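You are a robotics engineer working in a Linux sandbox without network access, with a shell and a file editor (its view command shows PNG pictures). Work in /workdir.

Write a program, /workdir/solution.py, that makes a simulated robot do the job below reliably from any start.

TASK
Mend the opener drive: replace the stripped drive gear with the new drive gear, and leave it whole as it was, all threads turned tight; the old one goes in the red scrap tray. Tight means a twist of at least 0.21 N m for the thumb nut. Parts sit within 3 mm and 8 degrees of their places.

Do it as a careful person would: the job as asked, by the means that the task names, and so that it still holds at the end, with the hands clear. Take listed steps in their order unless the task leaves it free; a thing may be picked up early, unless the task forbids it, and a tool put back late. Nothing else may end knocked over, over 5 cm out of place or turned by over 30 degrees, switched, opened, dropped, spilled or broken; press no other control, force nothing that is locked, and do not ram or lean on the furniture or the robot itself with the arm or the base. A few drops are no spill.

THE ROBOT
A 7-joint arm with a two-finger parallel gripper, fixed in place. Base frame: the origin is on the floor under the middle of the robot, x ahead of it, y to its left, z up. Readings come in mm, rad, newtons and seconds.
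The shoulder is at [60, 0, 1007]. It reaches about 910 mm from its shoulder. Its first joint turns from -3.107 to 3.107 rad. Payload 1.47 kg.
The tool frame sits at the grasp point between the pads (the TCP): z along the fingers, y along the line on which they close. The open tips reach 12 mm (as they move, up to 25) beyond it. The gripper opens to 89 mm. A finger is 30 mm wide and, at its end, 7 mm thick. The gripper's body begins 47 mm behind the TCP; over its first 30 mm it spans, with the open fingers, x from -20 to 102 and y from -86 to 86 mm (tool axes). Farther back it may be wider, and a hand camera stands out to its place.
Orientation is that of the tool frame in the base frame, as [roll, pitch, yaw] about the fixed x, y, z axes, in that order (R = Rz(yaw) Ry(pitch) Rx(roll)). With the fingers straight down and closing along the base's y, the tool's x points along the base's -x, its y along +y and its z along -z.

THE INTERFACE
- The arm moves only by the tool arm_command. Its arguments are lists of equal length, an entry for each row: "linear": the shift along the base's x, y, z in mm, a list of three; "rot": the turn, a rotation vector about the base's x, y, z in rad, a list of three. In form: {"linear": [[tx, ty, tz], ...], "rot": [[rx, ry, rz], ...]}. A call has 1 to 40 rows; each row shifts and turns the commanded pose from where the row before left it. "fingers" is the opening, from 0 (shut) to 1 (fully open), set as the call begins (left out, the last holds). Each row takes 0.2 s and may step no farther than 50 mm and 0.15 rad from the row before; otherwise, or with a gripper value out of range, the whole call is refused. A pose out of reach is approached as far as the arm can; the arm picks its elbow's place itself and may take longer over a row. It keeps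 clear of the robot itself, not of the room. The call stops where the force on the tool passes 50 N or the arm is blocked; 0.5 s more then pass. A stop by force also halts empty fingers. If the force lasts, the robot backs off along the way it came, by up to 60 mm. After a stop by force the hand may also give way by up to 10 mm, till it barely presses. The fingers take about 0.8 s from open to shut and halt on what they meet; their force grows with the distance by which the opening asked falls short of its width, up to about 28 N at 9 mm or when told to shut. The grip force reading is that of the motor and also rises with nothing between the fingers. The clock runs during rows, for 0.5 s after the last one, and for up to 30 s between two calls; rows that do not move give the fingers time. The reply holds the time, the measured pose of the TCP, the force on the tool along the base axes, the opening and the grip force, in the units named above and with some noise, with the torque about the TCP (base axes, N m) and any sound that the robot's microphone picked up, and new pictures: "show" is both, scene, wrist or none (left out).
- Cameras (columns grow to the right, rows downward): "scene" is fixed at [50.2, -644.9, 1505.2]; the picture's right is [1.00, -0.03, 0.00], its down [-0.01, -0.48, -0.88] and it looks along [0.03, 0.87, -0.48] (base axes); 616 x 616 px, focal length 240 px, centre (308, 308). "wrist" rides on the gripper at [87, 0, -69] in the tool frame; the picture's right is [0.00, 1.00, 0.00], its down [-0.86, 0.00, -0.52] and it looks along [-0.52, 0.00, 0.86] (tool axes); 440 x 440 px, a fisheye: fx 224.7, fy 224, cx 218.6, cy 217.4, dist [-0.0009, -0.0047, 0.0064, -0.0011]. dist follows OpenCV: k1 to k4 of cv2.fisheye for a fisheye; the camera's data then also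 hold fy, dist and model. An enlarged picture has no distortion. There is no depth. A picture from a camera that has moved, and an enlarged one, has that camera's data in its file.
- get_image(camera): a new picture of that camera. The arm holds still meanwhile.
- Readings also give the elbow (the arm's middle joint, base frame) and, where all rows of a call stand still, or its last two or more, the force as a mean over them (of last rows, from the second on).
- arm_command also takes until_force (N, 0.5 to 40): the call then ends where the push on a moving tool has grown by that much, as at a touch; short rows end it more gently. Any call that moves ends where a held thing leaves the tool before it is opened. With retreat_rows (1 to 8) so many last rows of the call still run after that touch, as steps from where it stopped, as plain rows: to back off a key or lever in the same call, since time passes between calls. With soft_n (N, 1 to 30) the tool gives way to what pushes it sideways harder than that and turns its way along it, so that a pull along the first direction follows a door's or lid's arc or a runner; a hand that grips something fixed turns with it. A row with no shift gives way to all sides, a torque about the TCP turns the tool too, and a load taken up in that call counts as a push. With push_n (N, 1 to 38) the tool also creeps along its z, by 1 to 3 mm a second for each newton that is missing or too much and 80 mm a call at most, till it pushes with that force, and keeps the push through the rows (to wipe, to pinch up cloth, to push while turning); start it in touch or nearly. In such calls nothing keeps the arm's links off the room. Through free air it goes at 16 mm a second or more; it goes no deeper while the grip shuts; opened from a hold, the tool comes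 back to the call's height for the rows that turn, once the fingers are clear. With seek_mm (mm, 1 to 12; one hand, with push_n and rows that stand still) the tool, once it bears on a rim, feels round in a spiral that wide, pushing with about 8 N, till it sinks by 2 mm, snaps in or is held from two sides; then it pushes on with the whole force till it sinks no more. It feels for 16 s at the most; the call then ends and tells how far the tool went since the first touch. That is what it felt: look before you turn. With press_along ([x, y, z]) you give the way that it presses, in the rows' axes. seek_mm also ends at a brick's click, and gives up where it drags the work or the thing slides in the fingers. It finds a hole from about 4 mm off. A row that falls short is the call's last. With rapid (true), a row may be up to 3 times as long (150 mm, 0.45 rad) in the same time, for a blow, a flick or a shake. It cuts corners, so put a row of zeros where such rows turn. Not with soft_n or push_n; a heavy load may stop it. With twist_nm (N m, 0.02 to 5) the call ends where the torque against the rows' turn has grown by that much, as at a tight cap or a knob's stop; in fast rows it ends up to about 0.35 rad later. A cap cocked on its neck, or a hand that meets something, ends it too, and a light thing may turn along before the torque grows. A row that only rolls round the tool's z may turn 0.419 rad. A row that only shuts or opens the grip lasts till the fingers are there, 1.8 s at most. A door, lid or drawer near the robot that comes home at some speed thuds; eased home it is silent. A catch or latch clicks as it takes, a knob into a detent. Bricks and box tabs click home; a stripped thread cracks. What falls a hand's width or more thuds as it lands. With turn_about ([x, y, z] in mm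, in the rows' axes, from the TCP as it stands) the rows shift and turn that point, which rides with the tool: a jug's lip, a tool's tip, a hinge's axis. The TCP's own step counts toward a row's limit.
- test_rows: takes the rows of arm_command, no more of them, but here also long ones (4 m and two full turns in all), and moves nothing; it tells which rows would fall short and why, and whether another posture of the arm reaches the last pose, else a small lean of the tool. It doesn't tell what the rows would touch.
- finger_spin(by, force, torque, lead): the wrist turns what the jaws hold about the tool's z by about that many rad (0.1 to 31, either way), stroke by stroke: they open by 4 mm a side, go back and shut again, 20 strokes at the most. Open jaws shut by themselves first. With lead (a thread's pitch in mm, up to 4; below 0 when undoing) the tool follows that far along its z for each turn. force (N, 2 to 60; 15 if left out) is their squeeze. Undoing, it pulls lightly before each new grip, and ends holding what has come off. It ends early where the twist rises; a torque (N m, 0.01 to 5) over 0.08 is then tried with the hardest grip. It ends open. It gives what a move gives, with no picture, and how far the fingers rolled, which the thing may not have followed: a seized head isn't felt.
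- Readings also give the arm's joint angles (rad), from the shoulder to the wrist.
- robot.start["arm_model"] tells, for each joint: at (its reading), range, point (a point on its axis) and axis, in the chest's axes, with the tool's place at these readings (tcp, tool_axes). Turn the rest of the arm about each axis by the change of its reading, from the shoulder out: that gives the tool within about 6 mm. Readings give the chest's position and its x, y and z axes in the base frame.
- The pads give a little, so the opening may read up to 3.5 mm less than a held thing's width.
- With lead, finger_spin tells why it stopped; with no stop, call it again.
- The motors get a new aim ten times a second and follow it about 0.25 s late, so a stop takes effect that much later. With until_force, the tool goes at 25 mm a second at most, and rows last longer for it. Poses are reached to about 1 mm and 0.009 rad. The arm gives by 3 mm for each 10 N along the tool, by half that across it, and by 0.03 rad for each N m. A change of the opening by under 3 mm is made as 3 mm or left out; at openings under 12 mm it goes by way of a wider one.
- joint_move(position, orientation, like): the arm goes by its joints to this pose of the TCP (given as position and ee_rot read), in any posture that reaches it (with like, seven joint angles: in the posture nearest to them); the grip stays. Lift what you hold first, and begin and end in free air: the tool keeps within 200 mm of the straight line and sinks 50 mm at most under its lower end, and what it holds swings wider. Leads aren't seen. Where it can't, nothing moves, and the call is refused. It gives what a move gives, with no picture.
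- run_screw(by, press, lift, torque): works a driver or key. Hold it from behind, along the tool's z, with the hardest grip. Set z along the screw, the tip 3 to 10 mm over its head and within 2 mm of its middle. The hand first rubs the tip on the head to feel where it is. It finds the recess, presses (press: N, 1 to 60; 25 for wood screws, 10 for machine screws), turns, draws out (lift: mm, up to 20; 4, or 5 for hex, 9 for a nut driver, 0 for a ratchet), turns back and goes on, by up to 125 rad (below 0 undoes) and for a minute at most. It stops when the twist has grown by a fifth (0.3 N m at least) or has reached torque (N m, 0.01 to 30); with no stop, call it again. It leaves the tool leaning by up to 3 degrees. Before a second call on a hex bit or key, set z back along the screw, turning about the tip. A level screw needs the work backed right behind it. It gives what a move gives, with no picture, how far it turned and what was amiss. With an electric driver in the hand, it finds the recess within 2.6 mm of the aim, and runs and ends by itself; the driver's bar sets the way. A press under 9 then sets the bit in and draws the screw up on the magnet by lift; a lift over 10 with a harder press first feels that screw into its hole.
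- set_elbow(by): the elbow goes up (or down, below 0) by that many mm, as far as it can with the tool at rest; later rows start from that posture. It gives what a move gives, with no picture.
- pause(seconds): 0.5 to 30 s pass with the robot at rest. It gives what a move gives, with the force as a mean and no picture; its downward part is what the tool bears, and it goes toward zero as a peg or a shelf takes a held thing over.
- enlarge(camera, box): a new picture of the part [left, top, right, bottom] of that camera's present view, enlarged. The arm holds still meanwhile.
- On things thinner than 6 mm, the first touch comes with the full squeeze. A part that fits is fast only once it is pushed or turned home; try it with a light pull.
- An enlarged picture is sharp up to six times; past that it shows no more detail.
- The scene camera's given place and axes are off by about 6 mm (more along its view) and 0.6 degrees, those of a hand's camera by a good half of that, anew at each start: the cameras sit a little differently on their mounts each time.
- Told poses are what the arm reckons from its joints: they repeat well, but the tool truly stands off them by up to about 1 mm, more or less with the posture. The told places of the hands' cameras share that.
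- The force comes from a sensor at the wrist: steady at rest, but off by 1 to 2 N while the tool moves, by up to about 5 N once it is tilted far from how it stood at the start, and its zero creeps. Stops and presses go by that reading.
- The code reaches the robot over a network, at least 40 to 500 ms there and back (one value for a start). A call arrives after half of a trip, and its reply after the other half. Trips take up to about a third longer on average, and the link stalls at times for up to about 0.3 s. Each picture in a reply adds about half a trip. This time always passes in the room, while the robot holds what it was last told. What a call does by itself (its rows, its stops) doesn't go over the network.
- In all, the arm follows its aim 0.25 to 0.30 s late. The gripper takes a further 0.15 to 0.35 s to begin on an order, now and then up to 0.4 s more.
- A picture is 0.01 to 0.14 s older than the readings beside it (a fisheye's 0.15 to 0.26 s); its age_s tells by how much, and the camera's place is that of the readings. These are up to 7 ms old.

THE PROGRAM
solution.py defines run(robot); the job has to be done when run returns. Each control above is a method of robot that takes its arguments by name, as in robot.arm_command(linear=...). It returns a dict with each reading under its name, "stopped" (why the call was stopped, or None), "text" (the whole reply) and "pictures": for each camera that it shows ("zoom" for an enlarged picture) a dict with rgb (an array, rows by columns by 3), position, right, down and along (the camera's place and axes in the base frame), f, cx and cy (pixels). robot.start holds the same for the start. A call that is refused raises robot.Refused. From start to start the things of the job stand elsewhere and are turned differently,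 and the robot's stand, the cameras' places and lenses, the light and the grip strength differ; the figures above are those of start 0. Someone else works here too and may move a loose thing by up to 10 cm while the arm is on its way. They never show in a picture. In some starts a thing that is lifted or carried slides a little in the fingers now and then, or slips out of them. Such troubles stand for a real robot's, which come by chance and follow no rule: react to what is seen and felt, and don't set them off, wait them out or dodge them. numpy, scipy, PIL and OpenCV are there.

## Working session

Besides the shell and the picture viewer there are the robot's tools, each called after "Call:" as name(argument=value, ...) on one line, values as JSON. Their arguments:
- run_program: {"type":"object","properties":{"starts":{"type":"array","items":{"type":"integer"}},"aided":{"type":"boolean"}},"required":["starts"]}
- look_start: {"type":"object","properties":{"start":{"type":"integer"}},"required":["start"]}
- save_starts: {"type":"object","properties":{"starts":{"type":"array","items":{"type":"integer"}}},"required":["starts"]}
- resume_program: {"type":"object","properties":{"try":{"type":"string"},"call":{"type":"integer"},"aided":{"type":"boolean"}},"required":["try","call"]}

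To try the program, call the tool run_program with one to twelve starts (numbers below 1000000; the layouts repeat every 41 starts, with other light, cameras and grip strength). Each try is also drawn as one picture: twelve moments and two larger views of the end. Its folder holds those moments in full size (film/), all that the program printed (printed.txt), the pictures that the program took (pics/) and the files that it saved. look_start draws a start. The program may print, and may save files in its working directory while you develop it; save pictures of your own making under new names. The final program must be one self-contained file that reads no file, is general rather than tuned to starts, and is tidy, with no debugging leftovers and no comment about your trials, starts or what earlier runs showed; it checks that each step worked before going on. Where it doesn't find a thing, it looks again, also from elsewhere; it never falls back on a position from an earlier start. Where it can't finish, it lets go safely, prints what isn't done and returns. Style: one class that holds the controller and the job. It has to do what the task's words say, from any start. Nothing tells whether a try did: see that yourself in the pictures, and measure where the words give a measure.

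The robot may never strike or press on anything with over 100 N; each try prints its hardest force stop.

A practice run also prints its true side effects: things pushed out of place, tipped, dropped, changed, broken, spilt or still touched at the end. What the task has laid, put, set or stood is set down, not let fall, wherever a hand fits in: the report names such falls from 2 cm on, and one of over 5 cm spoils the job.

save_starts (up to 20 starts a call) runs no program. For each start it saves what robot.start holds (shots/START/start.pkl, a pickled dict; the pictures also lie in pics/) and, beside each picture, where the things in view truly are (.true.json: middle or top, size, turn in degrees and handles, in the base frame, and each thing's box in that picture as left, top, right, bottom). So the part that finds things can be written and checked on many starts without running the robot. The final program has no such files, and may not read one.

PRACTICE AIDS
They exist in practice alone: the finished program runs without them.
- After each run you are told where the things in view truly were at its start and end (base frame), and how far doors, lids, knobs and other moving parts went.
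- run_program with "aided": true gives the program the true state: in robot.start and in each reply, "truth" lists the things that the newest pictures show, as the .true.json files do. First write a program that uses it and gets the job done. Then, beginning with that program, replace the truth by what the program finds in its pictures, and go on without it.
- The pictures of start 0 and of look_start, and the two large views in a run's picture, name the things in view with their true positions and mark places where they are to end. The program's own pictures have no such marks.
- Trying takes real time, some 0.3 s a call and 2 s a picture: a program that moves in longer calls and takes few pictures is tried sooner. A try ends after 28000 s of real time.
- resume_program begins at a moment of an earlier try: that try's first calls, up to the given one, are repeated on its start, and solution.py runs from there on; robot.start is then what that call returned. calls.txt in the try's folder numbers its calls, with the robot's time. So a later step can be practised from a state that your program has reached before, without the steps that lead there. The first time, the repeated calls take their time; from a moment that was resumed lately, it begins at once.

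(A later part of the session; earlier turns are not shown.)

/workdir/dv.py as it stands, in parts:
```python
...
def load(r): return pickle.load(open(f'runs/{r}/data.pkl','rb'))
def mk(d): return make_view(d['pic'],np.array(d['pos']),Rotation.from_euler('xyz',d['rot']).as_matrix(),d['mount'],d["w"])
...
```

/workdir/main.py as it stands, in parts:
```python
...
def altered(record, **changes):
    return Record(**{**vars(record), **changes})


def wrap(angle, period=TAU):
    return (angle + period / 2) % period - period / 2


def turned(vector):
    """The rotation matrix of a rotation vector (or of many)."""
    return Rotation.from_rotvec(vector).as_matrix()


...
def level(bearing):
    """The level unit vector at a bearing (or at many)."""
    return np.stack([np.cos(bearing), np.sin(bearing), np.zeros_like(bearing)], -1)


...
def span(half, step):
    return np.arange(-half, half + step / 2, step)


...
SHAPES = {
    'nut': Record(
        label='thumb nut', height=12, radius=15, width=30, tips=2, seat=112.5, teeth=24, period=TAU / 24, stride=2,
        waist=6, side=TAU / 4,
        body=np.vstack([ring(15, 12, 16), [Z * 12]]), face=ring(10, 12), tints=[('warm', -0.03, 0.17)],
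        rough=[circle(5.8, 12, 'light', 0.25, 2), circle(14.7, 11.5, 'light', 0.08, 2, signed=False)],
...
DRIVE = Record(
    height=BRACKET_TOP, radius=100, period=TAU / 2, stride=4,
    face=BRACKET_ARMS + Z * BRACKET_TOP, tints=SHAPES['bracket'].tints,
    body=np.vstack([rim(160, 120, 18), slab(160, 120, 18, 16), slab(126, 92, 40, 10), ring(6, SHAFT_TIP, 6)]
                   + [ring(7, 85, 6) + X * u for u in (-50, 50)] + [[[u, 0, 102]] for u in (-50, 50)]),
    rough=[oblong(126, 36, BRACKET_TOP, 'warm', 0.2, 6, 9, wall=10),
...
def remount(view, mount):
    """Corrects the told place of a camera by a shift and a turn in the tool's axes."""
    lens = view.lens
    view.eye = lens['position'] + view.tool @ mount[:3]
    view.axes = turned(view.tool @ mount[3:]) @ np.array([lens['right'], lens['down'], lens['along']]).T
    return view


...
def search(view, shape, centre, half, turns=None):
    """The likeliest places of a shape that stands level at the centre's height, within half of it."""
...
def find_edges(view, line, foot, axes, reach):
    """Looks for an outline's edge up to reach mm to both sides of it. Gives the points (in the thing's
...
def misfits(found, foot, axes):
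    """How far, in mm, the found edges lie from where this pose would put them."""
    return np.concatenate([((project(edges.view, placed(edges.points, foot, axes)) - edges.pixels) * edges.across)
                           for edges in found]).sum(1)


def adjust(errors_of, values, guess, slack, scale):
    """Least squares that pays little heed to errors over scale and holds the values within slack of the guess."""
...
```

```bash
cd /workdir && sed -n 1050,1390p main.py; cat x8.py; cat dv.py; cat dbg.py
```

```text
                costs += 60 * abs(lean) + 2 * abs(turn)
                options.append((costs.min(), feet[np.argmin(costs)], heading, pitch + lean))
        cost, foot, heading, pitch = min(options, key=lambda option: option[0])
        if cost > 1000:
            raise RuntimeError(f'there is no place within reach for the {SHAPES[name].label}')
        return foot, heading, pitch

    def fitting_heading(self):
        """The heading, easy for the wrist, at which the held part is turned as it was on the drive."""
        if self.held == 'nut':
            return heading_for(self.origin, -WRIST_SWING)
        period = SHAPES[self.held].period
        heading = self.bearing - bearing_of((self.carrying(self.origin, 0.0)[1] @ self.hold.axes)[:, 0])
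        headings = heading + period * np.array(sorted(range(-8, 9), key=abs))
        return headings[np.argmax(np.abs(wrist_angle(self.origin, headings)) < 2.1)]

    # ------------------------------------------------------------ handling

    def take_hold(self, name):
        """Notes that the part is now in the hand, where the jaws have centred and squared it."""
        shape, place = SHAPES[name], self.places.pop(name)
        self.mounted.discard(name)
        up = self.tool.T @ place.axes[:, 2]
        axes = turned(np.cross(Y, up) * np.arcsin(up[1]) / np.hypot(up[0], up[2])) @ self.tool.T @ place.axes
        foot = self.tool.T @ (middle_of(shape, place) - self.tcp) * [1, 0, 1] - axes[:, 2] * shape.height / 2
        self.held, self.hold = name, Record(foot=foot, axes=axes, width=grip_width(shape, place))

    def held_place(self):
        return Record(foot=self.tcp + self.tool @ self.hold.foot, axes=self.tool @ self.hold.axes)

    def held_height(self):
        return self.held_place().foot[2] - self.origin[2]

    def release(self):
        self.places[self.held] = self.held_place()
        self.open_jaws(self.hold.width + FINGER_PLAY)
        self.rise(step=20)

    def approach(self, name):
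        """Brings the open hand over a loose part and measures it from there. Gives the grasp, or None."""
        for _ in range(3):
            last, (heading, *variant) = self.places[name], self.plan_grasp(name)
            tcp, tool = self.grasp(name, last, heading, *variant)
            self.travel(tcp, tool, fingers=(grip_width(SHAPES[name], last) + FINGER_PLAY) / FULL_OPENING)
            self.go(tcp + Z * 50, tool, step=20)
            place = self.inspect(name, last)
            if place is None:
                self.misses.append(heading)
                break
            self.note(name, place)
            up = place.axes[:, 2]
            if up @ last.axes[:, 2] > 0.97 and overturned(SHAPES[name], place) == overturned(SHAPES[name], last):
                if name == 'bracket' or abs(up[2]) < 0.7:
                    heading += wrap(bearing_of(place.axes[:, 0] if name == 'bracket' else up) - heading, TAU / 2)
                return heading, *variant
        return None

    def pick(self, name):
        """Grips a part, on the shaft or wherever it was just seen, and lifts it. Tells whether it is in the hand."""
        loose = name not in self.mounted
        if name == 'nut' and not loose:
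            return self.unscrew()
        grasp = self.approach(name) if loose else [bearing_of(self.places[name].axes[:, 0])]
        if grasp is None:
            return False
        tcp, tool = self.grasp(name, self.places[name], *grasp)
        width = grip_width(SHAPES[name], self.places[name])
        if not loose:
            self.travel(tcp, tool, fingers=(width + FINGER_PLAY) / FULL_OPENING)
        if self.go(tcp, tool, step=5, until_force=8) and self.tcp[2] > tcp[2] + 2.5 or not self.close_jaws(width):
            self.misses.append(grasp[0])
            return False
        self.misses = []
        self.take_hold(name)
        self.rise(step=6)
        return True

    def set_down(self, in_tray=False):
        """Sets the held part on a free spot of the bench, or in the tray. Tells whether it is left upright."""
        name, shape = self.held, SHAPES[self.held]
        foot, heading, pitch = self.plan_spot(in_tray)
        for _ in range(6):
            self.travel(*self.carrying(foot, heading, max(pitch, STEEP)))
            if not self.notice_moves():
                if pitch < STEEP:
                    self.travel(*self.carrying(foot, heading, pitch))
                self.go(*self.carrying(foot + Z * 50, heading, pitch), step=15)
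                touched = self.go(*self.carrying(foot + Z * 12, heading, pitch), step=5, until_force=6)
                if (touched or self.feel(-20, 3, step=1.5)) and self.tcp[2] - self.overhang(self.tool) < foot[2] + 7:
                    _, tilt = self.plan_rest()
                    rest = resting(shape, foot, tool_axes(heading, self.hold_pitch() + tilt) @ self.hold.axes)
                    self.release()
                    self.places[name] = rest
                    if pitch < STEEP:
                        self.travel(self.aim, tool_axes(self.heading))
                    return not tilt
                self.taken.append(foot + slab(40, 40, 40))
            foot, heading, pitch = self.plan_spot(in_tray)
        raise RuntimeError(f'no free place was found for the {shape.label}')

    def slide_on(self, seat):
        """Slides the held part down the shaft to that height, easing it where it binds. Tells whether it got there."""
        free = self.force
        for attempt in range(9):
            self.feel(seat - 3 - self.held_height(), 10 + attempt)
            if self.held_height() > seat + 1.4:
                self.measure_hold()
            if self.held_height() < seat + 1.4:
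                return True
            if self.held_height() > SHAFT_TIP - 0.5:
                return False
            self.shift(Z * 2.5)
            push = (self.force - free) * [1, 1, 0]
            on_pin = self.held == 'new' and self.held_height() < seat + 11
            if np.linalg.norm(push) > 1.5:
                self.shift(0.7 * push / np.linalg.norm(push))
            elif not on_pin:
                self.shift(level(2.4 * attempt) * (0.8 + 0.1 * attempt))
            if on_pin:
                self.swing(0.08 * attempt * (-1) ** attempt)
        return False

    def line_up(self):
        """Brings the held part just over the shaft's tip. Tells whether it sits well enough in the hand for that."""
        hover = self.at(0, 0, CLEAR_HEIGHT)
        self.travel(*self.carrying(hover, self.fitting_heading()))
        if not self.measure_hold() or abs(self.hold_pitch()) > 0.2:
            return False
        self.go(*self.carrying(hover - Z * 5, self.fitting_heading()), step=8)
        for _ in range(2):
            error = (self.origin - self.held_place().foot) * [1, 1, 0]
            if np.abs(error).max() > 0.6:
                self.shift(error * (np.abs(error) > 0.6))
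        return True

    def put_on(self):
        """Puts the held part on the shaft. Tells whether it is seated, the nut whether it is tight."""
        name, shape = self.held, SHAPES[self.held]
        for _ in range(3):
            if not self.line_up():
                break
            if self.start_nut() if name == 'nut' else self.slide_on(shape.seat):
                tight = self.screw_on() if name == 'nut' else self.release()
                self.mounted.add(name)
                place = self.on_shaft(name)
                seated = place is None or place.foot[2] < self.seat(name).foot[2] + 2.2
                self.places[name] = self.seat(name) if seated else place
                return seated and (tight or name != 'nut')
            self.rise(step=6)
            if abs(self.hold_pitch()) > 0.2:
                break
        self.set_down()
        return False

    def comes_off(self, idle):
        """Pulls lightly at the held nut, from a hand that is already 1.3 mm up. Tells whether it is off the thread."""
        self.shift(Z * 1.5, wait=2)
        if self.force[2] - idle[2] > -2.5 and not self.feel(6, 6):
            return True
        self.shift(-Z * 1.5)
        return False

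    def start_nut(self):
        """Sets the held nut on the shaft's tip and gives it a first stroke. Tells whether it has caught the thread."""
        shape, idle = SHAPES['nut'], self.force
        if not self.slide_on(shape.seat + THREAD_LENGTH):
            return False
        if self.held_height() < shape.seat + THREAD_LENGTH - 1.5 and not self.feel(-3, 6):
            self.hold = upturned(shape, self.hold)  # only the right way up does it meet the thread
            return False
        self.shift(Z * (self.tcp[2] - 1.2 - self.aim[2]))
        self.swing(self.wrist - WRIST_SWING, -2 * WRIST_SWING * THREAD_PITCH / TAU, twist_nm=0.13)
        self.shift(Z * (self.tcp[2] + 1.3 - self.aim[2]))
        return not self.comes_off(idle)

    def regrip_nut(self, height, wrist):
        """Opens, turns the wrist to that angle and grips the nut, whose foot is at that height, squarely."""
        shape = SHAPES['nut']
        self.open_jaws(shape.width + FINGER_PLAY)
        self.roll(self.wrist - wrist, step=0.4)
        self.settle()
        place = Record(foot=self.at(0, 0, height), axes=np.eye(3))
        self.go(*self.grasp('nut', place, angles_of(self.aim, self.aim_tool)[0]), step=6)
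        idle = self.reply
        if not self.close_jaws(shape.width):
            raise InterruptedError
        return idle

    def unscrew(self):
        """Turns the nut off, stroke by stroke under a light pull, and lifts it. Tells whether it came off."""
        shape = SHAPES['nut']
        height = self.places['nut'].foot[2] - self.origin[2]
        self.travel(self.origin, tool_axes(heading_for(self.origin, WRIST_SWING)), fingers=1.0)
        for _ in range(18):
            idle = self.regrip_nut(height, WRIST_SWING)
            self.places['nut'] = Record(foot=self.at(0, 0, height), axes=np.eye(3))
            self.take_hold('nut')
            self.shift(Z * 1.3)
            angle = self.wrist + WRIST_SWING
            self.roll(angle, angle * THREAD_PITCH / TAU)
            height = min(height + angle * THREAD_PITCH / TAU, shape.seat + THREAD_LENGTH + 0.5)
            if self.comes_off(idle['force']):
                self.rise(step=5)
                return True
            self.shift(-Z * 1.3)
        self.mounted.add('nut')
        self.release()
        return False

    def screw_on(self):
        """Runs the started nut down and tightens it. Tells whether it became tight."""
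        shape, tight = SHAPES['nut'], False
        height = shape.seat + THREAD_LENGTH - 2 * WRIST_SWING * THREAD_PITCH / TAU
        for _ in range(18):
            idle = self.regrip_nut(height, -WRIST_SWING)
            self.shift(-Z * 1.2)
            start, angle = self.heading, self.wrist - WRIST_SWING
            stopped = self.roll(angle, angle * THREAD_PITCH / TAU, step=0.2, twist_nm=0.13)
            height = max(height - (start - self.heading) * THREAD_PITCH / TAU, shape.seat)
            if stopped and self.tighten(idle['torque'][2]):
                tight = True
                break
            self.shift(Z * 1.2)
        self.open_jaws(shape.width + FINGER_PLAY)
        self.rise()
        return tight

    def tighten(self, zero):
        """Turns on in small steps, reading the twist at rest. Tells whether it got high enough."""
        twists = []
        while len(twists) < 20 and self.wrist < WRIST_SWING + 0.6:
            self.roll(-0.03, wait=2)
            twists.append(self.reply['torque'][2] - zero)
            if twists[-1] > TWIST_AIM:
                return True
        return np.sum(np.array(twists) > TWIST_ENOUGH) >= 2

    def recover(self, name):
        """Finds a part that has left the fingers: on the shaft, or wherever it fell."""
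        if self.held:
            self.places[name] = self.held_place()
        near_shaft = np.linalg.norm((self.tcp - self.origin)[:2]) < 25
        self.open_jaws(SHAPES[name].width + FINGER_PLAY)
        self.pause(2.0)
        self.mounted.discard(name)
        self.places.setdefault(name, self.seat(name))
        place = self.on_shaft(name) if near_shaft else None
        if place is None:
            self.locate(name, fallen=True)
        else:
            self.places[name] = place
            self.mounted.add(name)

    # ------------------------------------------------------------ the job

    def on_bench(self, name):
        place = self.places[name]
        return abs(place.foot[2] - self.origin[2]) < 3 and tilt_of(place.axes) < 0.06

    def scrap(self):
        """Stands the held gear in the tray. Tells whether it is then seen to be in it."""
        self.set_down(in_tray=True)
        self.locate('tray')
        tray = self.places['tray']
        if not self.sight('old', tray.foot, 90):
            self.locate('old')
        return np.abs((self.places['old'].foot - tray.foot) @ tray.axes)[:2].max() < 40

    def bring(self, name, deliver):
        """Picks a part, rights it if need be, and delivers it or else parks it on the bench. Tries again where
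        that fails or the part slips."""
        known = False
        for _ in range(12):
            try:
                if name not in self.mounted and not known:
                    self.locate(name, fallen=True)
                known = False
                if not self.pick(name):
                    if name in self.mounted:
                        raise InterruptedError
                    continue
                self.measure_hold()
                if deliver and abs(self.hold_pitch()) < 0.2:
                    if deliver():
                        return
                elif not self.set_down():
                    known = True
                elif not deliver:
                    return
            except InterruptedError:
                self.recover(name)
                known = True
                if not deliver and self.on_bench(name):
                    return
        raise RuntimeError(f'the {SHAPES[name].label} could not be brought to its place')

    def steps(self):
        """The job, as (what it is, what does it, its arguments)."""
        label = {name: shape.label for name, shape in SHAPES.items()}
        return [('find the drive', self.find_drive, ()),
                *((f'find the {label[name]}', self.locate, (name,)) for name in ('new', 'tray')),
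                *((f'take off the {label[name]}', self.bring, (name, None)) for name in STACK[:-1]),
                ('look at the scrap tray', self.locate, ('tray',)),
                ('scrap the stripped gear', self.bring, ('old', self.scrap)),
                *((f'fit the {label[name]}', self.bring, (name, self.put_on)) for name in ('new', *STACK[-2::-1]))]

    def withdraw(self):
        """Sets down what is still held and takes the open hand clear."""
        try:
            if self.held:
                self.set_down()
        except (RuntimeError, InterruptedError):
            if self.held and self.reply['grip_width'] > 10:
                self.feel(-max(self.held_height(), 0) - 5, 4, step=4)
            self.open_jaws(FULL_OPENING)
        if self.places:
            self.travel(self.at(0, -90, SURVEY_HEIGHT), tool_axes(self.bearing), fingers=1.0)

    def mend(self):
        steps = self.steps()
        try:
            while steps:
                _, action, arguments = steps[0]
                action(*arguments)
                steps.pop(0)
        except (RuntimeError, ValueError, self.robot.Refused) as trouble:
            print(f'Stopped: {trouble}. Not done: {", ".join(step[0] for step in steps)}.')
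        else:
            print('The drive is mended and the stripped gear is in the scrap tray.')
        try:
            self.withdraw()
        except (RuntimeError, InterruptedError, self.robot.Refused):
            print('The hand could not be taken all the way clear.')


def run(robot):
    Mechanic(robot).mend()
from dv import *
D=load('033_start95'); ims=[]
t=np.array([346.4,502.0,740.]); ax=turned(Z*-TAU/8)
for d in D[:11]:
    d=dict(d); d['mount']=np.zeros(6)
    ims.append(draw(mk(d),DRIVE.exact,(d['origin'],turned(Z*d['bearing'])),text=d['tag']))
sheet(ims)
import pickle,time,re,sys
from main import *
import main
np.set_printoptions(precision=2,suppress=True,linewidth=200)
NAMES={'nut':'thumb nut','limit':'limit gear','bracket':'shaft bracket','bush':'bronze bushing','old':'stripped drive gear','new':'new drive gear','tray':'red scrap tray'}
def load(r): return pickle.load(open(f'runs/{r}/data.pkl','rb'))
def mk(d): return make_view(d['pic'],np.array(d['pos']),Rotation.from_euler('xyz',d['rot']).as_matrix(),d['mount'],d["w"])
def truepose(d,name):
    t=d['truth'][NAMES[name]]
    return Record(foot=np.array(t['centre'])-Z*SHAPES[name].height/2,axes=turned(Z*np.radians(t['yaw'])),tilt=t['tilt'])
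def mech(d):
    m=Mechanic.__new__(Mechanic); m.reply={'position':d['pos'],'ee_rot':d['rot'],'grip_width':d['w']}
    m.mount,m.origin,m.bearing,m.held,m.hold,m.places,m.mounted=d['mount'],d['origin'],d['bearing'],d['held'],d['hold'],dict(d['places']),set(d['mounted'])
    m.look=lambda *a,**k: mk(d); m.travel=lambda *a,**k: None; m.taken=[]
    return m
def draw(v,lines=(),pose=None,text='',size=440,reach=None):
    im=v.lens['rgb'][:,:,::-1].copy(); m=np.isnan(v.channels['light']); im[m]=im[m]*0.6+np.array([0,60,0])
    k=size/im.shape[0]; im=cv2.resize(im,(size,size))
    def dot(q,c):
        q=(q+0.5)*k-0.5
        if abs(q).max()<5000: cv2.circle(im,(int(q[0]*16),int(q[1]*16)),16,c,-1,cv2.LINE_AA,4)
    for l in lines:
        for q in project(v,placed_outline(v,l,*pose)[0]): dot(q,(0,0,255))
        if reach:
            e=find_edges(v,l,*pose,reach); r=misfits([e],*pose)
            for q,x in zip(e.pixels,r): dot(q,(0,255,0) if abs(x)<0.3 else (0,255,255))
    cv2.putText(im,text,(4,14),0,0.45,(0,255,255),1); return im
def sheet(ims,n=4,out='a.png'):
    ims=list(ims)
    while len(ims)%n: ims.append(np.zeros_like(ims[0]))
    im=np.vstack([np.hstack(ims[i:i+n]) for i in range(0,len(ims),n)])
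    if im.shape[1]>1800: im=cv2.resize(im,None,fx=1800/im.shape[1],fy=1800/im.shape[1],interpolation=cv2.INTER_AREA)
    cv2.imwrite(out,im)


# ======== practice-only logging (never part of the final program) ========
import pickle as _pk, time as _tm, traceback as _tb
np.set_printoptions(precision=2, suppress=True, linewidth=220)
_N = {'nut':'thumb nut','limit':'limit gear','bracket':'shaft bracket','bush':'bronze bushing','old':'stripped drive gear','new':'new drive gear','tray':'red scrap tray'}
_D, _T, _stack = [], {}, []
def _f(v):
    if isinstance(v, Record) and hasattr(v, 'foot'):
        return 'P(%s yaw %.1f tilt %.1f sc %.2f)' % (v.foot, np.degrees(bearing_of(v.axes[:, 0])), np.degrees(tilt_of(v.axes)), getattr(v, 'score', -1))
    if isinstance(v, Record): return 'view%d' % getattr(v, 'k', -1)
    if isinstance(v, (tuple, list)): return '(' + ', '.join(_f(x) for x in v) + ')'
    if isinstance(v, np.ndarray): return str(v) if v.size < 7 else 'M'
    if isinstance(v, float): return '%.2f' % v
    if isinstance(v, dict): return 'dict'
    if callable(v): return v.__name__
    return str(v)
def _true(name):
    t = _T.get(_N[name])
    if not t: return None
    return t
_L = []
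def _log(*a): _L.append('  ' * len(_stack) + ' '.join(str(x) for x in a))
class _Robot:
    def __init__(s, r):
        s.r, s.start, s.Refused, s.n, s.t = r, r.start, r.Refused, 0, 0
        s.note(r.start)
    def note(s, r):
        s.t = r.get('time_s', s.t)
        for t in r.get('truth') or []: _T[t['name']] = t
    def __getattr__(s, k):
        def f(**kw):
            s.n += 1
            r = getattr(s.r, k)(**kw); s.note(r)
            if k == 'set_elbow': _log('. elbow', r['position'], r['joint angles'])
            if k in ('arm_command', 'joint_move'):
                tot = np.sum(kw['linear'], 0) if 'linear' in kw else kw['position']
                ex = {a: b for a, b in kw.items() if a not in ('linear', 'rot', 'position', 'orientation', 'like')}
                _log('.', s.n, 't%.0f' % s.t, np.array(tot), np.sum(kw.get('rot', [[0]]), 0), _f(tuple(ex.items())), '->', r['position'], 'F', r['force'], 'T', r['torque'][2], 'w', r['grip_width'], 'q7', r['joint angles'][6], 'q3', r['joint angles'][2], ('J %s' % r['joint angles'] if abs(abs(r['ee_rot'][0]) - 3.14) + abs(r['ee_rot'][1]) > 0.5 else ''), (r['stopped'] or '')[:90], [x for x in r['text'].split('\n') if x.split(':')[0] not in ('time_s','position','ee_rot','force','mean force','torque','grip_width','finger_force','joint angles','elbow','chest position','chest axes',"joints allow a turn about the tool's z of") and not x.startswith('stopped')] or '')
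            return r
        return f
def _wrap(name):
    g = getattr(Mechanic, name)
    def f(self, *a, **kw):
        _log('>', name, _f(a), kw or '', 't%.0f' % self.robot.t, 'call', self.robot.n); _stack.append(name); c = _tm.process_time()
        try: r = g(self, *a, **kw)
        except BaseException as e:
            _stack.pop(); _log('<', name, 'RAISED', repr(e)); raise
        _stack.pop(); ex = ''
        part = a[0] if a and isinstance(a[0], str) else self.held
        if name in ('inspect', 'on_shaft', 'measure_hold', 'sight') and part and _true(part):
            t = _true(part); p = self.held_place() if name == 'measure_hold' else self.places.get(part) if name == 'sight' else r
            if p is not None:
                ex = 'ERR %s yaw %.1f tilt %.1f vs %s' % (p.foot + p.axes[:, 2] * SHAPES[part].height / 2 - t['centre'], np.degrees(wrap(bearing_of(p.axes[:, 0]) - np.radians(t['yaw']), SHAPES[part].period)), np.degrees(tilt_of(p.axes)), t['tilt'])
            else: ex = 'TRUE %s tilt %s' % (t['centre'], t['tilt'])
        if name == 'measure_hold': ex += ' hold ' + _f(self.hold) + ' pitch %.3f' % self.hold_pitch()
        if name == 'calibrate': ex = 'mount %s %s origin %s %.2f' % (self.mount[:3], self.mount[3:] * 1000, self.origin, np.degrees(self.bearing)) + (' TRUE %s %s' % (_true('bracket')['centre'], _true('bracket')['yaw']) if _true('bracket') else '')
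        _log('<', name, _f(r), ex, 'cpu %.1f' % (_tm.process_time() - c))
        return r
    f.__name__ = name
    setattr(Mechanic, name, f)
for _n in 'sight_lying approach plan_rest find_drive drive_in calibrate inspect sight locate notice_moves on_shaft measure_hold plan_grasp plan_spot pick set_down slide_on put_on unscrew screw_on tighten recover scrap bring withdraw'.split():
    if hasattr(Mechanic, _n): _wrap(_n)
_look = Mechanic.look
def _look2(self, *a, **kw):
    v = _look(self, *a, **kw); v.k = len(_D)
    _D.append(dict(tag='%d_%s_%s' % (v.k, _stack[-1] if _stack else '', self.held or ''), pic=v.lens, pos=self.reply['position'], rot=self.reply['ee_rot'], w=self.reply['grip_width'], truth=dict(_T), stack=list(_stack), mount=self.mount, origin=self.origin, bearing=self.bearing, held=self.held, hold=self.hold, places=dict(self.places), mounted=set(self.mounted)))
    _log('* view', v.k); return v
Mechanic.look = _look2
_best, _search = best_fit, search
def best_fit(*a):
    r = _best(*a); _log('~ fit', _f(r)); return r
def search(*a):
    r = _search(*a); _log('~ search', getattr(a[1], 'label', 'drive'), _f(r)); return r
def run(robot):
    r = _Robot(robot); m = Mechanic(r)
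    try:
        if 'HOOK' in globals(): HOOK(m)
        m.mend()
    except Exception: _tb.print_exc(); print(_tb.format_exc())
    finally:
        _pk.dump(_D, open('data.pkl', 'wb')); open('log.txt', 'w').write('\n'.join(_L)); print('END t', r.t, 'calls', r.n, 'views', len(_D))
```

```bash
cd /workdir && nproc && cat > y1.py <<'EOF'
from dv import *
import glob,os
out={}
for f in sorted(glob.glob('runs/0[2-3]*_start*/data.pkl')):
    run=f.split('/')[1]
    try: D=load(run)
    except Exception as e: print(run,e); continue
    V=[d for d in D if d['stack'] and d['stack'][-1]=='calibrate'][:10]
    if len(V)<10 or not V[-1]['truth']: continue
    s=int(run.split('start')[1])
    first=[d for d in D if d['stack'] and d['stack'][-1]=='find_drive']
    out[s]=dict(run=run,V=V,first=first)
pickle.dump(out,open('cal.pkl','wb'))
print(len(out),sorted(out))
for s,o in sorted(out.items()):
    d=o['V'][0]; t=o['V'][-1]['truth']['shaft bracket']
    print(s,o['run'],d['origin'][:2]-t['centre'][:2],'%.1f'%np.degrees(wrap(d['bearing']-np.radians(t['yaw']),np.pi)),t['centre'][2])
EOF
python y1.py; grep -n "drive_in\|search drive\|calibrate" runs/033_start95/log.txt | cut -c1-400 | head
```

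```text
2
66 [1, 2, 4, 5, 6, 7, 8, 9, 10, 11, 12, 13, 14, 15, 16, 17, 18, 19, 20, 21, 22, 23, 24, 25, 26, 27, 28, 29, 30, 42, 43, 44, 51, 55, 56, 57, 59, 60, 63, 65, 66, 67, 82, 83, 84, 85, 86, 87, 88, 89, 90, 91, 92, 93, 94, 95, 96, 97, 98, 99, 100, 101, 102, 103, 104, 105]
1 021_start1 [2. 2.] 1.7 830.0
2 021_start2 [-1. -3.] -3.2 830.0
4 022_start4 [ 3. -4.] 2.5 830.0
5 020_start5 [-1.  5.] 2.5 830.0
6 021_start6 [ 0. -2.] -3.2 830.0
7 022_start7 [2. 5.] -3.2 830.0
8 022_start8 [2. 6.] -3.2 830.0
9 022_start9 [-2.  6.] 2.5 830.0
10 022_start10 [ 3. -1.] -3.2 830.0
11 021_start11 [-1.  3.] -3.2 830.0
12 020_start12 [3. 2.] 2.5 830.0
13 022_start13 [-2.  2.] 2.5 830.0
14 027_start14 [-1.  2.] 2.5 830.0
15 027_start15 [2. 4.] 1.7 830.0
16 027_start16 [ 2. -4.] -3.2 830.0
17 020_start17 [-5. -7.] 2.5 830.0
18 027_start18 [4. 0.] 1.7 830.0
19 027_start19 [3. 7.] -3.2 830.0
20 021_start20 [0. 0.] 1.7 830.0
21 021_start21 [0. 4.] 1.7 830.0
22 027_start22 [-2.  1.] 2.5 830.0
23 020_start23 [-5.  3.] 2.5 830.0
24 027_start24 [4. 0.] 1.7 830.0
25 027_start25 [-1. -3.] 2.5 830.0
26 028_start26 [ 7. -5.] 2.5 830.0
27 028_start27 [6. 3.] -3.2 830.0
28 028_start28 [ 1. -3.] -3.2 830.0
29 028_start29 [1. 3.] 2.5 830.0
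30 028_start30 [2. 1.] -3.2 830.0
42 025_start42 [ 6. -2.] 1.7 830.0
43 024_start43 [7. 5.] -3.2 830.0
44 024_start44 [ 7. -1.] 2.5 830.0
51 023_start51 [-1.  7.] -3.2 830.0
55 028_start55 [-1.  2.] 2.5 830.0
56 028_start56 [2. 0.] -4.1 830.0
57 025_start57 [2. 4.] -3.2 830.0
59 028_start59 [0. 0.] 1.7 830.0
60 025_start60 [-1.  3.] -3.2 830.0
63 026_start63 [-2.  1.] 2.5 830.0
65 026_start65 [ 0. -4.] 1.7 830.0
66 026_start66 [ 3. -3.] -3.2 830.0
67 026_start67 [-1. -1.] 2.5 830.0
82 032_start82 [0. 2.] -3.2 830.0
83 032_start83 [ -2. -10.] 1.7 830.0
84 032_start84 [-1.  5.] -3.2 830.0
85 032_start85 [-1.  3.] 2.5 830.0
86 032_start86 [-1.  4.] 2.5 830.0
87 032_start87 [ 3. -3.] -3.2 830.0
88 032_start88 [-4.  2.] -3.2 830.0
89 032_start89 [ 6. -3.] -3.2 830.0
90 032_start90 [ 6. -2.] -3.2 830.0
91 032_start91 [2. 2.] 2.5 830.0
92 032_start92 [ 3. -1.] 2.5 830.0
93 032_start93 [-5. -5.] 2.5 830.0
94 033_start94 [3. 2.] -3.2 830.0
95 033_start95 [10.  2.] 2.5 830.0
96 033_start96 [-1. -2.] 2.5 830.0
97 033_start97 [-2.  4.] 1.7 830.0
98 033_start98 [2. 4.] -3.2 830.0
99 033_start99 [3. 1.] -3.2 830.0
100 033_start100 [-4.  4.] 1.7 830.0
101 033_start101 [-1.  3.] -3.2 830.0
102 033_start102 [4. 0.] 1.7 830.0
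103 033_start103 [0. 0.] 1.7 830.0
104 033_start104 [ 2. -3.] -3.2 830.0
105 033_start105 [3. 3.] 2.5 830.0
2:  > drive_in (view-1, 0.35)  t0 call 0
3:    ~ search drive (P([344. 512. 740.] yaw 131.8 tilt 0.0 sc 0.65), P([468. 600. 740.] yaw 108.9 tilt 0.0 sc 0.07), P([392. 424. 740.] yaw 103.1 tilt 0.0 sc 0.06), P([264. 576. 740.] yaw 154.7 tilt 0.0 sc 0.05))
4:  < drive_in True  cpu 0.6
7:  > drive_in (view0, 0.45)  t4 call 3
8:    ~ search drive (P([356. 504. 740.] yaw 137.5 tilt 0.0 sc 0.82), P([456. 556. 740.] yaw 22.9 tilt 0.0 sc 0.09), P([276. 564. 740.] yaw 149.0 tilt 0.0 sc 0.07), P([688. 508. 740.] yaw 177.6 tilt 0.0 sc 0.07))
9:  < drive_in True  cpu 1.6
10:  > calibrate ()  t4 call 3
34:  < calibrate True mount [7.34 1.46 0.5 ] [ -2.88 -13.89  29.01] origin [354.57 502.57 745.66] -46.89 TRUE [346.0, 502.0, 830.0] -45.0 cpu 0.3
```

```bash
cd /workdir && cat > y2.py <<'EOF'
from dv import *
C=pickle.load(open('cal.pkl','rb'))
def cal(views,origin,bearing,coarse):
    def errors_of(trial):
        for view in views:
            remount(view, trial[:6])
        return misfits(found, trial[6:9], turned(Z * trial[9]))
    values = guess = np.r_[np.zeros(6), origin, bearing]
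    slack = np.array([4, 4, 4, 0.01, 0.01, 0.01, 10, 10, 10, 0.1])
    for v in views: remount(v,np.zeros(6))
    sc=[]
    if coarse:
        turns=turned(np.outer(bearing+span(0.08,0.04),Z)); found=[]
        for view in views:
            for place in search(view,altered(SHAPES['bracket'],stride=2),origin+Z*85.5,30,turns)[:1]:
                sc.append(place.score)
                found.append(find_edges(view,DRIVE.exact[0],place.foot-Z*85.5,place.axes,4))
        values=adjust(errors_of,values,guess,slack,5)
    for reach, lines in (((4, 1), (1.5, 1), (1, 2), (0.7, 2)) if coarse else ((9, 1), (4, 1), (1.5, 1), (1, 2), (0.7, 2))):
        found = [find_edges(remount(view, values[:6]), line, values[6:9], turned(Z * values[9]), reach)
                 for view in views for line in DRIVE.exact[:lines]]
        values = adjust(errors_of, values, guess, slack, reach / 3)
    share=(np.abs(errors_of(values)) < 0.4).sum()/max(sum(edges.visible for edges in found), 1000)
    per=[(np.abs(misfits(found[k:k+2],values[6:9],turned(Z*values[9])))<0.4).sum()/max(1,found[k].visible+found[k+1].visible) for k in range(0,len(found),2)]
    return values,share,np.array(per),np.array(sc)
rng=np.random.default_rng(0)
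for s,o in sorted(C.items()):
    V=[mk(dict(d,mount=np.zeros(6))) for d in o['V']]; d=o['V'][0]; t=d['truth']['shaft bracket']
    a,sa,pa,_=cal(V,d['origin'],d['bearing'],False)
    c=time.process_time(); b,sb,pb,sc=cal(V,d['origin'],d['bearing'],True); c=time.process_time()-c
    worst=0
    for k in range(2):
        e,se,pe,_=cal(V,d['origin']+level(rng.uniform(0,7))*10,d['bearing'],True); worst=max(worst,np.abs(e-b)[6:9].max())
    print(s,'old %.2f %.2f new %.2f %.2f'%(sa,pa.min(),sb,pb.min()),'minsc %.2f n %d'%(sc.min(),len(sc)),'diff %.2f'%np.abs(a-b)[6:9].max(),'pert %.2f'%worst,'err',b[6:9]-np.array(t['centre'])+Z*90,'mount',b[:3],b[3:6]*1000,'cpu %.1f'%c)
EOF
python y2.py
```

```text
1 old 0.89 0.73 new 0.89 0.73 minsc 0.47 n 10 diff 0.00 pert 0.00 err [-0.11 -0.22 -0.18] mount [-3.02  0.09  0.79] [ 4.18  0.67 -2.54] cpu 0.4
2 old 0.89 0.79 new 0.89 0.79 minsc 0.55 n 10 diff 0.00 pert 0.00 err [ 1.35  0.61 -0.63] mount [ 0.8   3.43 -2.6 ] [-3.63 -3.47 -8.28] cpu 0.4
4 old 0.89 0.79 new 0.89 0.79 minsc 0.49 n 10 diff 0.00 pert 0.00 err [-0.92 -0.35  0.64] mount [ 4.55 -0.78 -3.36] [-5.11  4.69 -5.23] cpu 0.4
5 old 0.90 0.76 new 0.90 0.77 minsc 0.48 n 10 diff 0.01 pert 0.00 err [0.51 0.81 0.78] mount [-3.37 -1.36  0.92] [ 1.24  1.31 -2.55] cpu 0.4
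6 old 0.88 0.75 new 0.88 0.75 minsc 0.56 n 10 diff 0.00 pert 0.00 err [-0.4  -0.51 -0.12] mount [1.55 0.7  0.46] [ -0.46 -11.56  -5.99] cpu 0.4
7 old 0.84 0.57 new 0.83 0.57 minsc 0.52 n 10 diff 0.00 pert 0.00 err [-0.01 -0.89  1.36] mount [-3.43 -2.19  4.27] [ 3.64 -2.58 -8.62] cpu 0.5
8 old 0.89 0.77 new 0.89 0.77 minsc 0.50 n 10 diff 0.00 pert 0.00 err [-0.21  0.86  0.07] mount [-0.47 -2.1   3.44] [ 1.24 -8.78 -7.28] cpu 0.5
9 old 0.89 0.76 new 0.89 0.76 minsc 0.59 n 10 diff 0.00 pert 0.00 err [ 0.55  0.24 -0.07] mount [-2.14 -0.94  3.21] [ -2.52 -10.95   4.65] cpu 0.4
10 old 0.86 0.72 new 0.86 0.73 minsc 0.53 n 10 diff 0.00 pert 0.00 err [-0.89  0.57  0.2 ] mount [ 1.99 -0.44 -1.87] [ 1.57  1.62 -6.19] cpu 0.5
11 old 0.83 0.74 new 0.83 0.74 minsc 0.53 n 10 diff 0.00 pert 0.00 err [ 0.31 -0.06 -0.04] mount [-0.59  1.1  -1.25] [ 4.23 -3.98 -2.43] cpu 0.5
12 old 0.88 0.69 new 0.88 0.69 minsc 0.43 n 10 diff 0.00 pert 0.00 err [-0.31  0.45 -0.35] mount [ 0.79 -1.95  4.69] [-0.35  2.76 -8.23] cpu 0.4
13 old 0.89 0.71 new 0.89 0.71 minsc 0.53 n 10 diff 0.00 pert 0.00 err [0.39 0.57 0.09] mount [ 1.53 -0.39 -1.97] [-1.71 -7.92 -5.16] cpu 0.4
14 old 0.91 0.77 new 0.91 0.77 minsc 0.51 n 10 diff 0.00 pert 0.00 err [ 0.7  -0.02  0.54] mount [-0.58 -0.2   0.92] [-2.58 -4.42 -8.66] cpu 0.4
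15 old 0.79 0.53 new 0.79 0.53 minsc 0.47 n 10 diff 0.00 pert 0.00 err [ 0.38  0.77 -0.26] mount [ 0.39  1.51 -1.83] [ 1.93 -3.36  2.96] cpu 0.4
16 old 0.90 0.72 new 0.90 0.72 minsc 0.55 n 10 diff 0.00 pert 0.00 err [-0.76  0.93  0.6 ] mount [ 5.41  2.16 -3.51] [ 1.75 -3.18  4.8 ] cpu 0.4
17 old 0.89 0.80 new 0.89 0.80 minsc 0.56 n 10 diff 0.00 pert 0.00 err [-0.31 -0.07  0.21] mount [ 5.76  3.5  -9.74] [-2.81 -6.73 -2.31] cpu 0.4
18 old 0.84 0.65 new 0.84 0.65 minsc 0.49 n 10 diff 0.00 pert 0.00 err [-0.3   0.31  0.27] mount [-0.82  0.94  6.02] [ 5.55 -1.65  0.51] cpu 0.4
19 old 0.87 0.75 new 0.87 0.75 minsc 0.48 n 10 diff 0.00 pert 0.00 err [-0.34 -0.08  0.38] mount [-1.56 -3.26  4.7 ] [  0.89 -10.06  -3.31] cpu 0.4
20 old 0.85 0.72 new 0.86 0.72 minsc 0.39 n 10 diff 0.00 pert 0.00 err [0.02 0.99 0.38] mount [0.72 1.78 7.64] [ 1.53 -5.01  1.99] cpu 0.4
21 old 0.88 0.77 new 0.88 0.77 minsc 0.51 n 10 diff 0.00 pert 0.00 err [-0.11  0.72  0.34] mount [-0.22 -0.07 -1.87] [-3.71 -9.24 -2.09] cpu 0.4
22 old 0.89 0.72 new 0.89 0.72 minsc 0.49 n 10 diff 0.00 pert 0.00 err [-0.48  0.07  0.19] mount [ 0.43  1.08 -1.68] [ 2.17 -5.02  0.21] cpu 0.4
23 old 0.86 0.65 new 0.86 0.65 minsc 0.54 n 10 diff 0.00 pert 0.00 err [-0.08 -0.16 -0.22] mount [-2.95  0.54  3.31] [-3.23 -5.45 -2.26] cpu 0.4
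24 old 0.89 0.78 new 0.89 0.78 minsc 0.50 n 10 diff 0.00 pert 0.00 err [0.02 0.34 0.44] mount [ 4.06 -2.59 -6.8 ] [ 3.42 -5.53 -2.74] cpu 0.4
25 old 0.81 0.57 new 0.81 0.57 minsc 0.49 n 10 diff 0.00 pert 0.00 err [-0.25 -0.34  0.14] mount [2.02 1.48 1.77] [-2.45 -2.17  1.21] cpu 0.4
26 old 0.87 0.75 new 0.87 0.75 minsc 0.49 n 10 diff 0.00 pert 0.00 err [ 0.87 -0.31  0.49] mount [4.84 0.57 0.65] [ 1.67  5.38 -0.2 ] cpu 0.4
27 old 0.87 0.77 new 0.87 0.77 minsc 0.55 n 10 diff 0.00 pert 0.00 err [-0.39  0.    0.32] mount [ 0.21 -2.9   0.54] [ 8.74  2.8  -7.46] cpu 0.4
28 old 0.90 0.76 new 0.90 0.76 minsc 0.54 n 10 diff 0.00 pert 0.00 err [ 0.39 -0.58  0.31] mount [ 1.16  1.81 -1.11] [-0.65 -0.09 -6.15] cpu 0.4
29 old 0.86 0.62 new 0.86 0.62 minsc 0.51 n 10 diff 0.00 pert 0.00 err [0.34 0.41 0.16] mount [ 2.61 -1.21 -3.15] [ 2.65 -1.6   2.53] cpu 0.4
30 old 0.89 0.76 new 0.89 0.76 minsc 0.56 n 10 diff 0.00 pert 0.00 err [ 0.5   0.53 -0.16] mount [ 0.98 -0.29  1.16] [ 1.37 -1.14 -8.  ] cpu 0.4
42 old 0.82 0.67 new 0.82 0.66 minsc 0.43 n 10 diff 0.00 pert 0.00 err [ 0.87 -0.19 -0.04] mount [ 1.07 -1.47 -0.12] [ 7.75 -2.25  3.96] cpu 0.4
43 old 0.84 0.60 new 0.84 0.66 minsc 0.54 n 10 diff 0.03 pert 0.00 err [-0.24  0.3   0.69] mount [ 2.25 -3.31 -0.58] [ 8.   -1.04 -3.93] cpu 0.4
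44 old 0.88 0.71 new 0.88 0.71 minsc 0.44 n 10 diff 0.00 pert 0.00 err [ 0.08 -0.71  0.38] mount [ 2.51 -2.75  3.69] [ 3.8   2.49 -2.52] cpu 0.4
51 old 0.87 0.72 new 0.87 0.72 minsc 0.51 n 10 diff 0.00 pert 0.00 err [-0.1   0.35  1.05] mount [-5.69 -1.24  2.73] [-3.08 -1.64  5.13] cpu 0.5
55 old 0.87 0.65 new 0.87 0.65 minsc 0.51 n 10 diff 0.00 pert 0.00 err [ 0.03  0.3  -0.07] mount [-3.49  2.15  5.75] [ 4.79  3.62 -1.26] cpu 0.4
56 old 0.89 0.79 new 0.89 0.79 minsc 0.52 n 10 diff 0.00 pert 0.00 err [-0.32  0.5  -0.54] mount [ 0.28  0.45 -2.29] [ 5.99  0.81 -1.01] cpu 0.4
57 old 0.87 0.67 new 0.87 0.67 minsc 0.57 n 10 diff 0.00 pert 0.00 err [-0.05 -0.05 -0.14] mount [-0.42 -2.57 -3.95] [ 8.78 -7.78 -9.09] cpu 0.4
59 old 0.89 0.72 new 0.89 0.72 minsc 0.47 n 10 diff 0.00 pert 0.00 err [-0.12  0.29  0.64] mount [0.56 1.96 0.54] [ 6.49  1.14 -1.73] cpu 0.5
60 old 0.85 0.75 new 0.85 0.75 minsc 0.52 n 10 diff 0.00 pert 0.00 err [-0.7   0.58  0.15] mount [-0.84  0.6   5.52] [  1.11  -5.41 -12.77] cpu 0.5
63 old 0.88 0.58 new 0.88 0.58 minsc 0.53 n 10 diff 0.00 pert 0.00 err [-0.41 -0.87  0.32] mount [-1.93  0.93 -1.66] [ 2.05  7.54 -3.01] cpu 0.4
65 old 0.88 0.71 new 0.87 0.71 minsc 0.50 n 10 diff 0.00 pert 0.00 err [ 0.19 -1.45  0.68] mount [ 0.29  0.21 -2.17] [ 0.    2.02 -1.66] cpu 0.4
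66 old 0.90 0.78 new 0.90 0.78 minsc 0.58 n 10 diff 0.00 pert 0.00 err [-0.55 -0.29 -0.01] mount [ 0.48 -1.81 -0.01] [-7.16  5.59 -3.67] cpu 0.5
67 old 0.90 0.78 new 0.90 0.77 minsc 0.51 n 10 diff 0.00 pert 0.00 err [-0.65 -0.33 -0.09] mount [-0.19  0.77  3.27] [-7.74 -1.87 -4.84] cpu 0.4
82 old 0.88 0.75 new 0.88 0.75 minsc 0.46 n 10 diff 0.00 pert 0.00 err [ 0.59 -0.54  0.53] mount [-6.4   1.96  9.58] [ 0.68 -4.54 -8.55] cpu 0.5
83 old 0.86 0.65 new 0.87 0.65 minsc 0.48 n 10 diff 0.00 pert 0.00 err [-1.01  0.28  0.77] mount [ 7.01 -1.32 -0.62] [-5.85 -1.01 -0.69] cpu 0.4
84 old 0.82 0.64 new 0.82 0.65 minsc 0.51 n 10 diff 0.01 pert 0.01 err [ 0.24 -0.46  1.45] mount [-6.04  0.01  7.17] [-4.73 -6.59  1.09] cpu 0.4
85 old 0.89 0.71 new 0.89 0.71 minsc 0.53 n 10 diff 0.00 pert 0.00 err [ 0.29 -0.03  0.39] mount [ 0.26  0.06 -3.13] [ 1.74 -0.33 -2.49] cpu 0.5
86 old 0.90 0.72 new 0.90 0.72 minsc 0.49 n 10 diff 0.00 pert 0.00 err [-0.88  0.3   0.26] mount [-2.08 -1.2   2.74] [-2.39 -6.37 -3.44] cpu 0.4
87 old 0.87 0.72 new 0.87 0.72 minsc 0.52 n 10 diff 0.00 pert 0.00 err [ 0.1   0.05 -0.26] mount [ 5.44 -0.92 -6.94] [-1.78 -1.28 -0.93] cpu 0.4
88 old 0.89 0.79 new 0.89 0.79 minsc 0.56 n 10 diff 0.00 pert 0.00 err [0.02 0.05 0.07] mount [-1.9   1.77 -3.55] [-4.08 -0.96  0.12] cpu 0.4
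89 old 0.84 0.75 new 0.84 0.75 minsc 0.54 n 10 diff 0.00 pert 0.00 err [-0.84 -0.4   0.68] mount [ 7.95 -1.56 -3.94] [  6.18   0.68 -10.79] cpu 0.4
90 old 0.86 0.60 new 0.86 0.60 minsc 0.58 n 10 diff 0.00 pert 0.00 err [0.32 0.16 1.21] mount [ 6.66 -2.57 -7.28] [ 3.28 -2.99 -8.97] cpu 0.4
91 old 0.90 0.81 new 0.90 0.81 minsc 0.56 n 10 diff 0.00 pert 0.00 err [ 0.18  0.33 -0.31] mount [ 2.82 -3.39 -2.94] [-3.94 -4.64  9.07] cpu 0.4
92 old 0.83 0.66 new 0.83 0.67 minsc 0.50 n 10 diff 0.00 pert 0.00 err [-0.1   0.6   0.31] mount [ 5.15 -0.27 -2.38] [0.79 5.08 0.33] cpu 0.4
93 old 0.89 0.73 new 0.89 0.73 minsc 0.53 n 10 diff 0.01 pert 0.00 err [ 0.86 -0.8  -0.22] mount [  3.12   4.16 -10.75] [-0.97  6.21 -2.6 ] cpu 0.5
94 old 0.88 0.76 new 0.87 0.75 minsc 0.50 n 10 diff 0.00 pert 0.00 err [0.25 0.52 0.25] mount [-1.68 -1.11 -1.3 ] [ 1.91  1.97 -6.19] cpu 0.4
95 old 0.42 0.06 new 0.86 0.67 minsc 0.52 n 10 diff 8.36 pert 0.00 err [0.21 0.43 0.67] mount [ 0.01 -8.07  4.02] [-2.82 -0.33 -6.92] cpu 0.4
96 old 0.86 0.70 new 0.87 0.70 minsc 0.53 n 10 diff 0.00 pert 0.00 err [ 0.16 -0.71  0.31] mount [-0.16  0.88  0.12] [-1.46 -3.14 -6.05] cpu 0.5
97 old 0.85 0.70 new 0.85 0.69 minsc 0.47 n 10 diff 0.00 pert 0.00 err [0.84 0.52 0.39] mount [-2.86  1.66 -5.98] [-0.23  0.56 -1.07] cpu 0.5
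98 old 0.88 0.71 new 0.88 0.71 minsc 0.50 n 10 diff 0.00 pert 0.00 err [-0.76  0.16  0.46] mount [-0.3  -1.03  5.32] [ 2.16 -6.56 -1.48] cpu 0.5
99 old 0.88 0.73 new 0.88 0.73 minsc 0.53 n 10 diff 0.00 pert 0.00 err [0.4  0.46 0.2 ] mount [-0.39 -0.62 -1.04] [ 1.42 -0.48 -1.91] cpu 0.5
100 old 0.88 0.69 new 0.88 0.69 minsc 0.53 n 10 diff 0.00 pert 0.00 err [0.03 0.45 0.47] mount [-1.59  2.15 -4.76] [-2.03  1.64  6.34] cpu 0.5
101 old 0.90 0.79 new 0.90 0.79 minsc 0.53 n 10 diff 0.00 pert 0.00 err [-0.82  0.62  0.12] mount [-0.88  0.88  0.6 ] [  2.88 -10.95 -10.16] cpu 0.4
102 old 0.84 0.65 new 0.84 0.65 minsc 0.43 n 10 diff 0.00 pert 0.00 err [-0.    0.39  0.2 ] mount [-0.68 -1.77  0.25] [-3.45  0.42  4.91] cpu 0.5
103 old 0.85 0.72 new 0.85 0.72 minsc 0.50 n 10 diff 0.00 pert 0.00 err [-0.44 -0.37  0.24] mount [ 3.86 -1.25 -2.65] [ 0.63 -9.47 -8.93] cpu 0.5
104 old 0.90 0.69 new 0.90 0.69 minsc 0.50 n 10 diff 0.00 pert 0.00 err [0.   0.3  0.84] mount [ 4.75  0.44 -4.34] [-0.7  -2.62  1.43] cpu 0.5
105 old 0.86 0.62 new 0.86 0.62 minsc 0.61 n 10 diff 0.01 pert 0.00 err [-0.36  0.1   0.17] mount [ 0.58 -4.95 -1.42] [ 0.53 -1.77 -4.03] cpu 0.4
```

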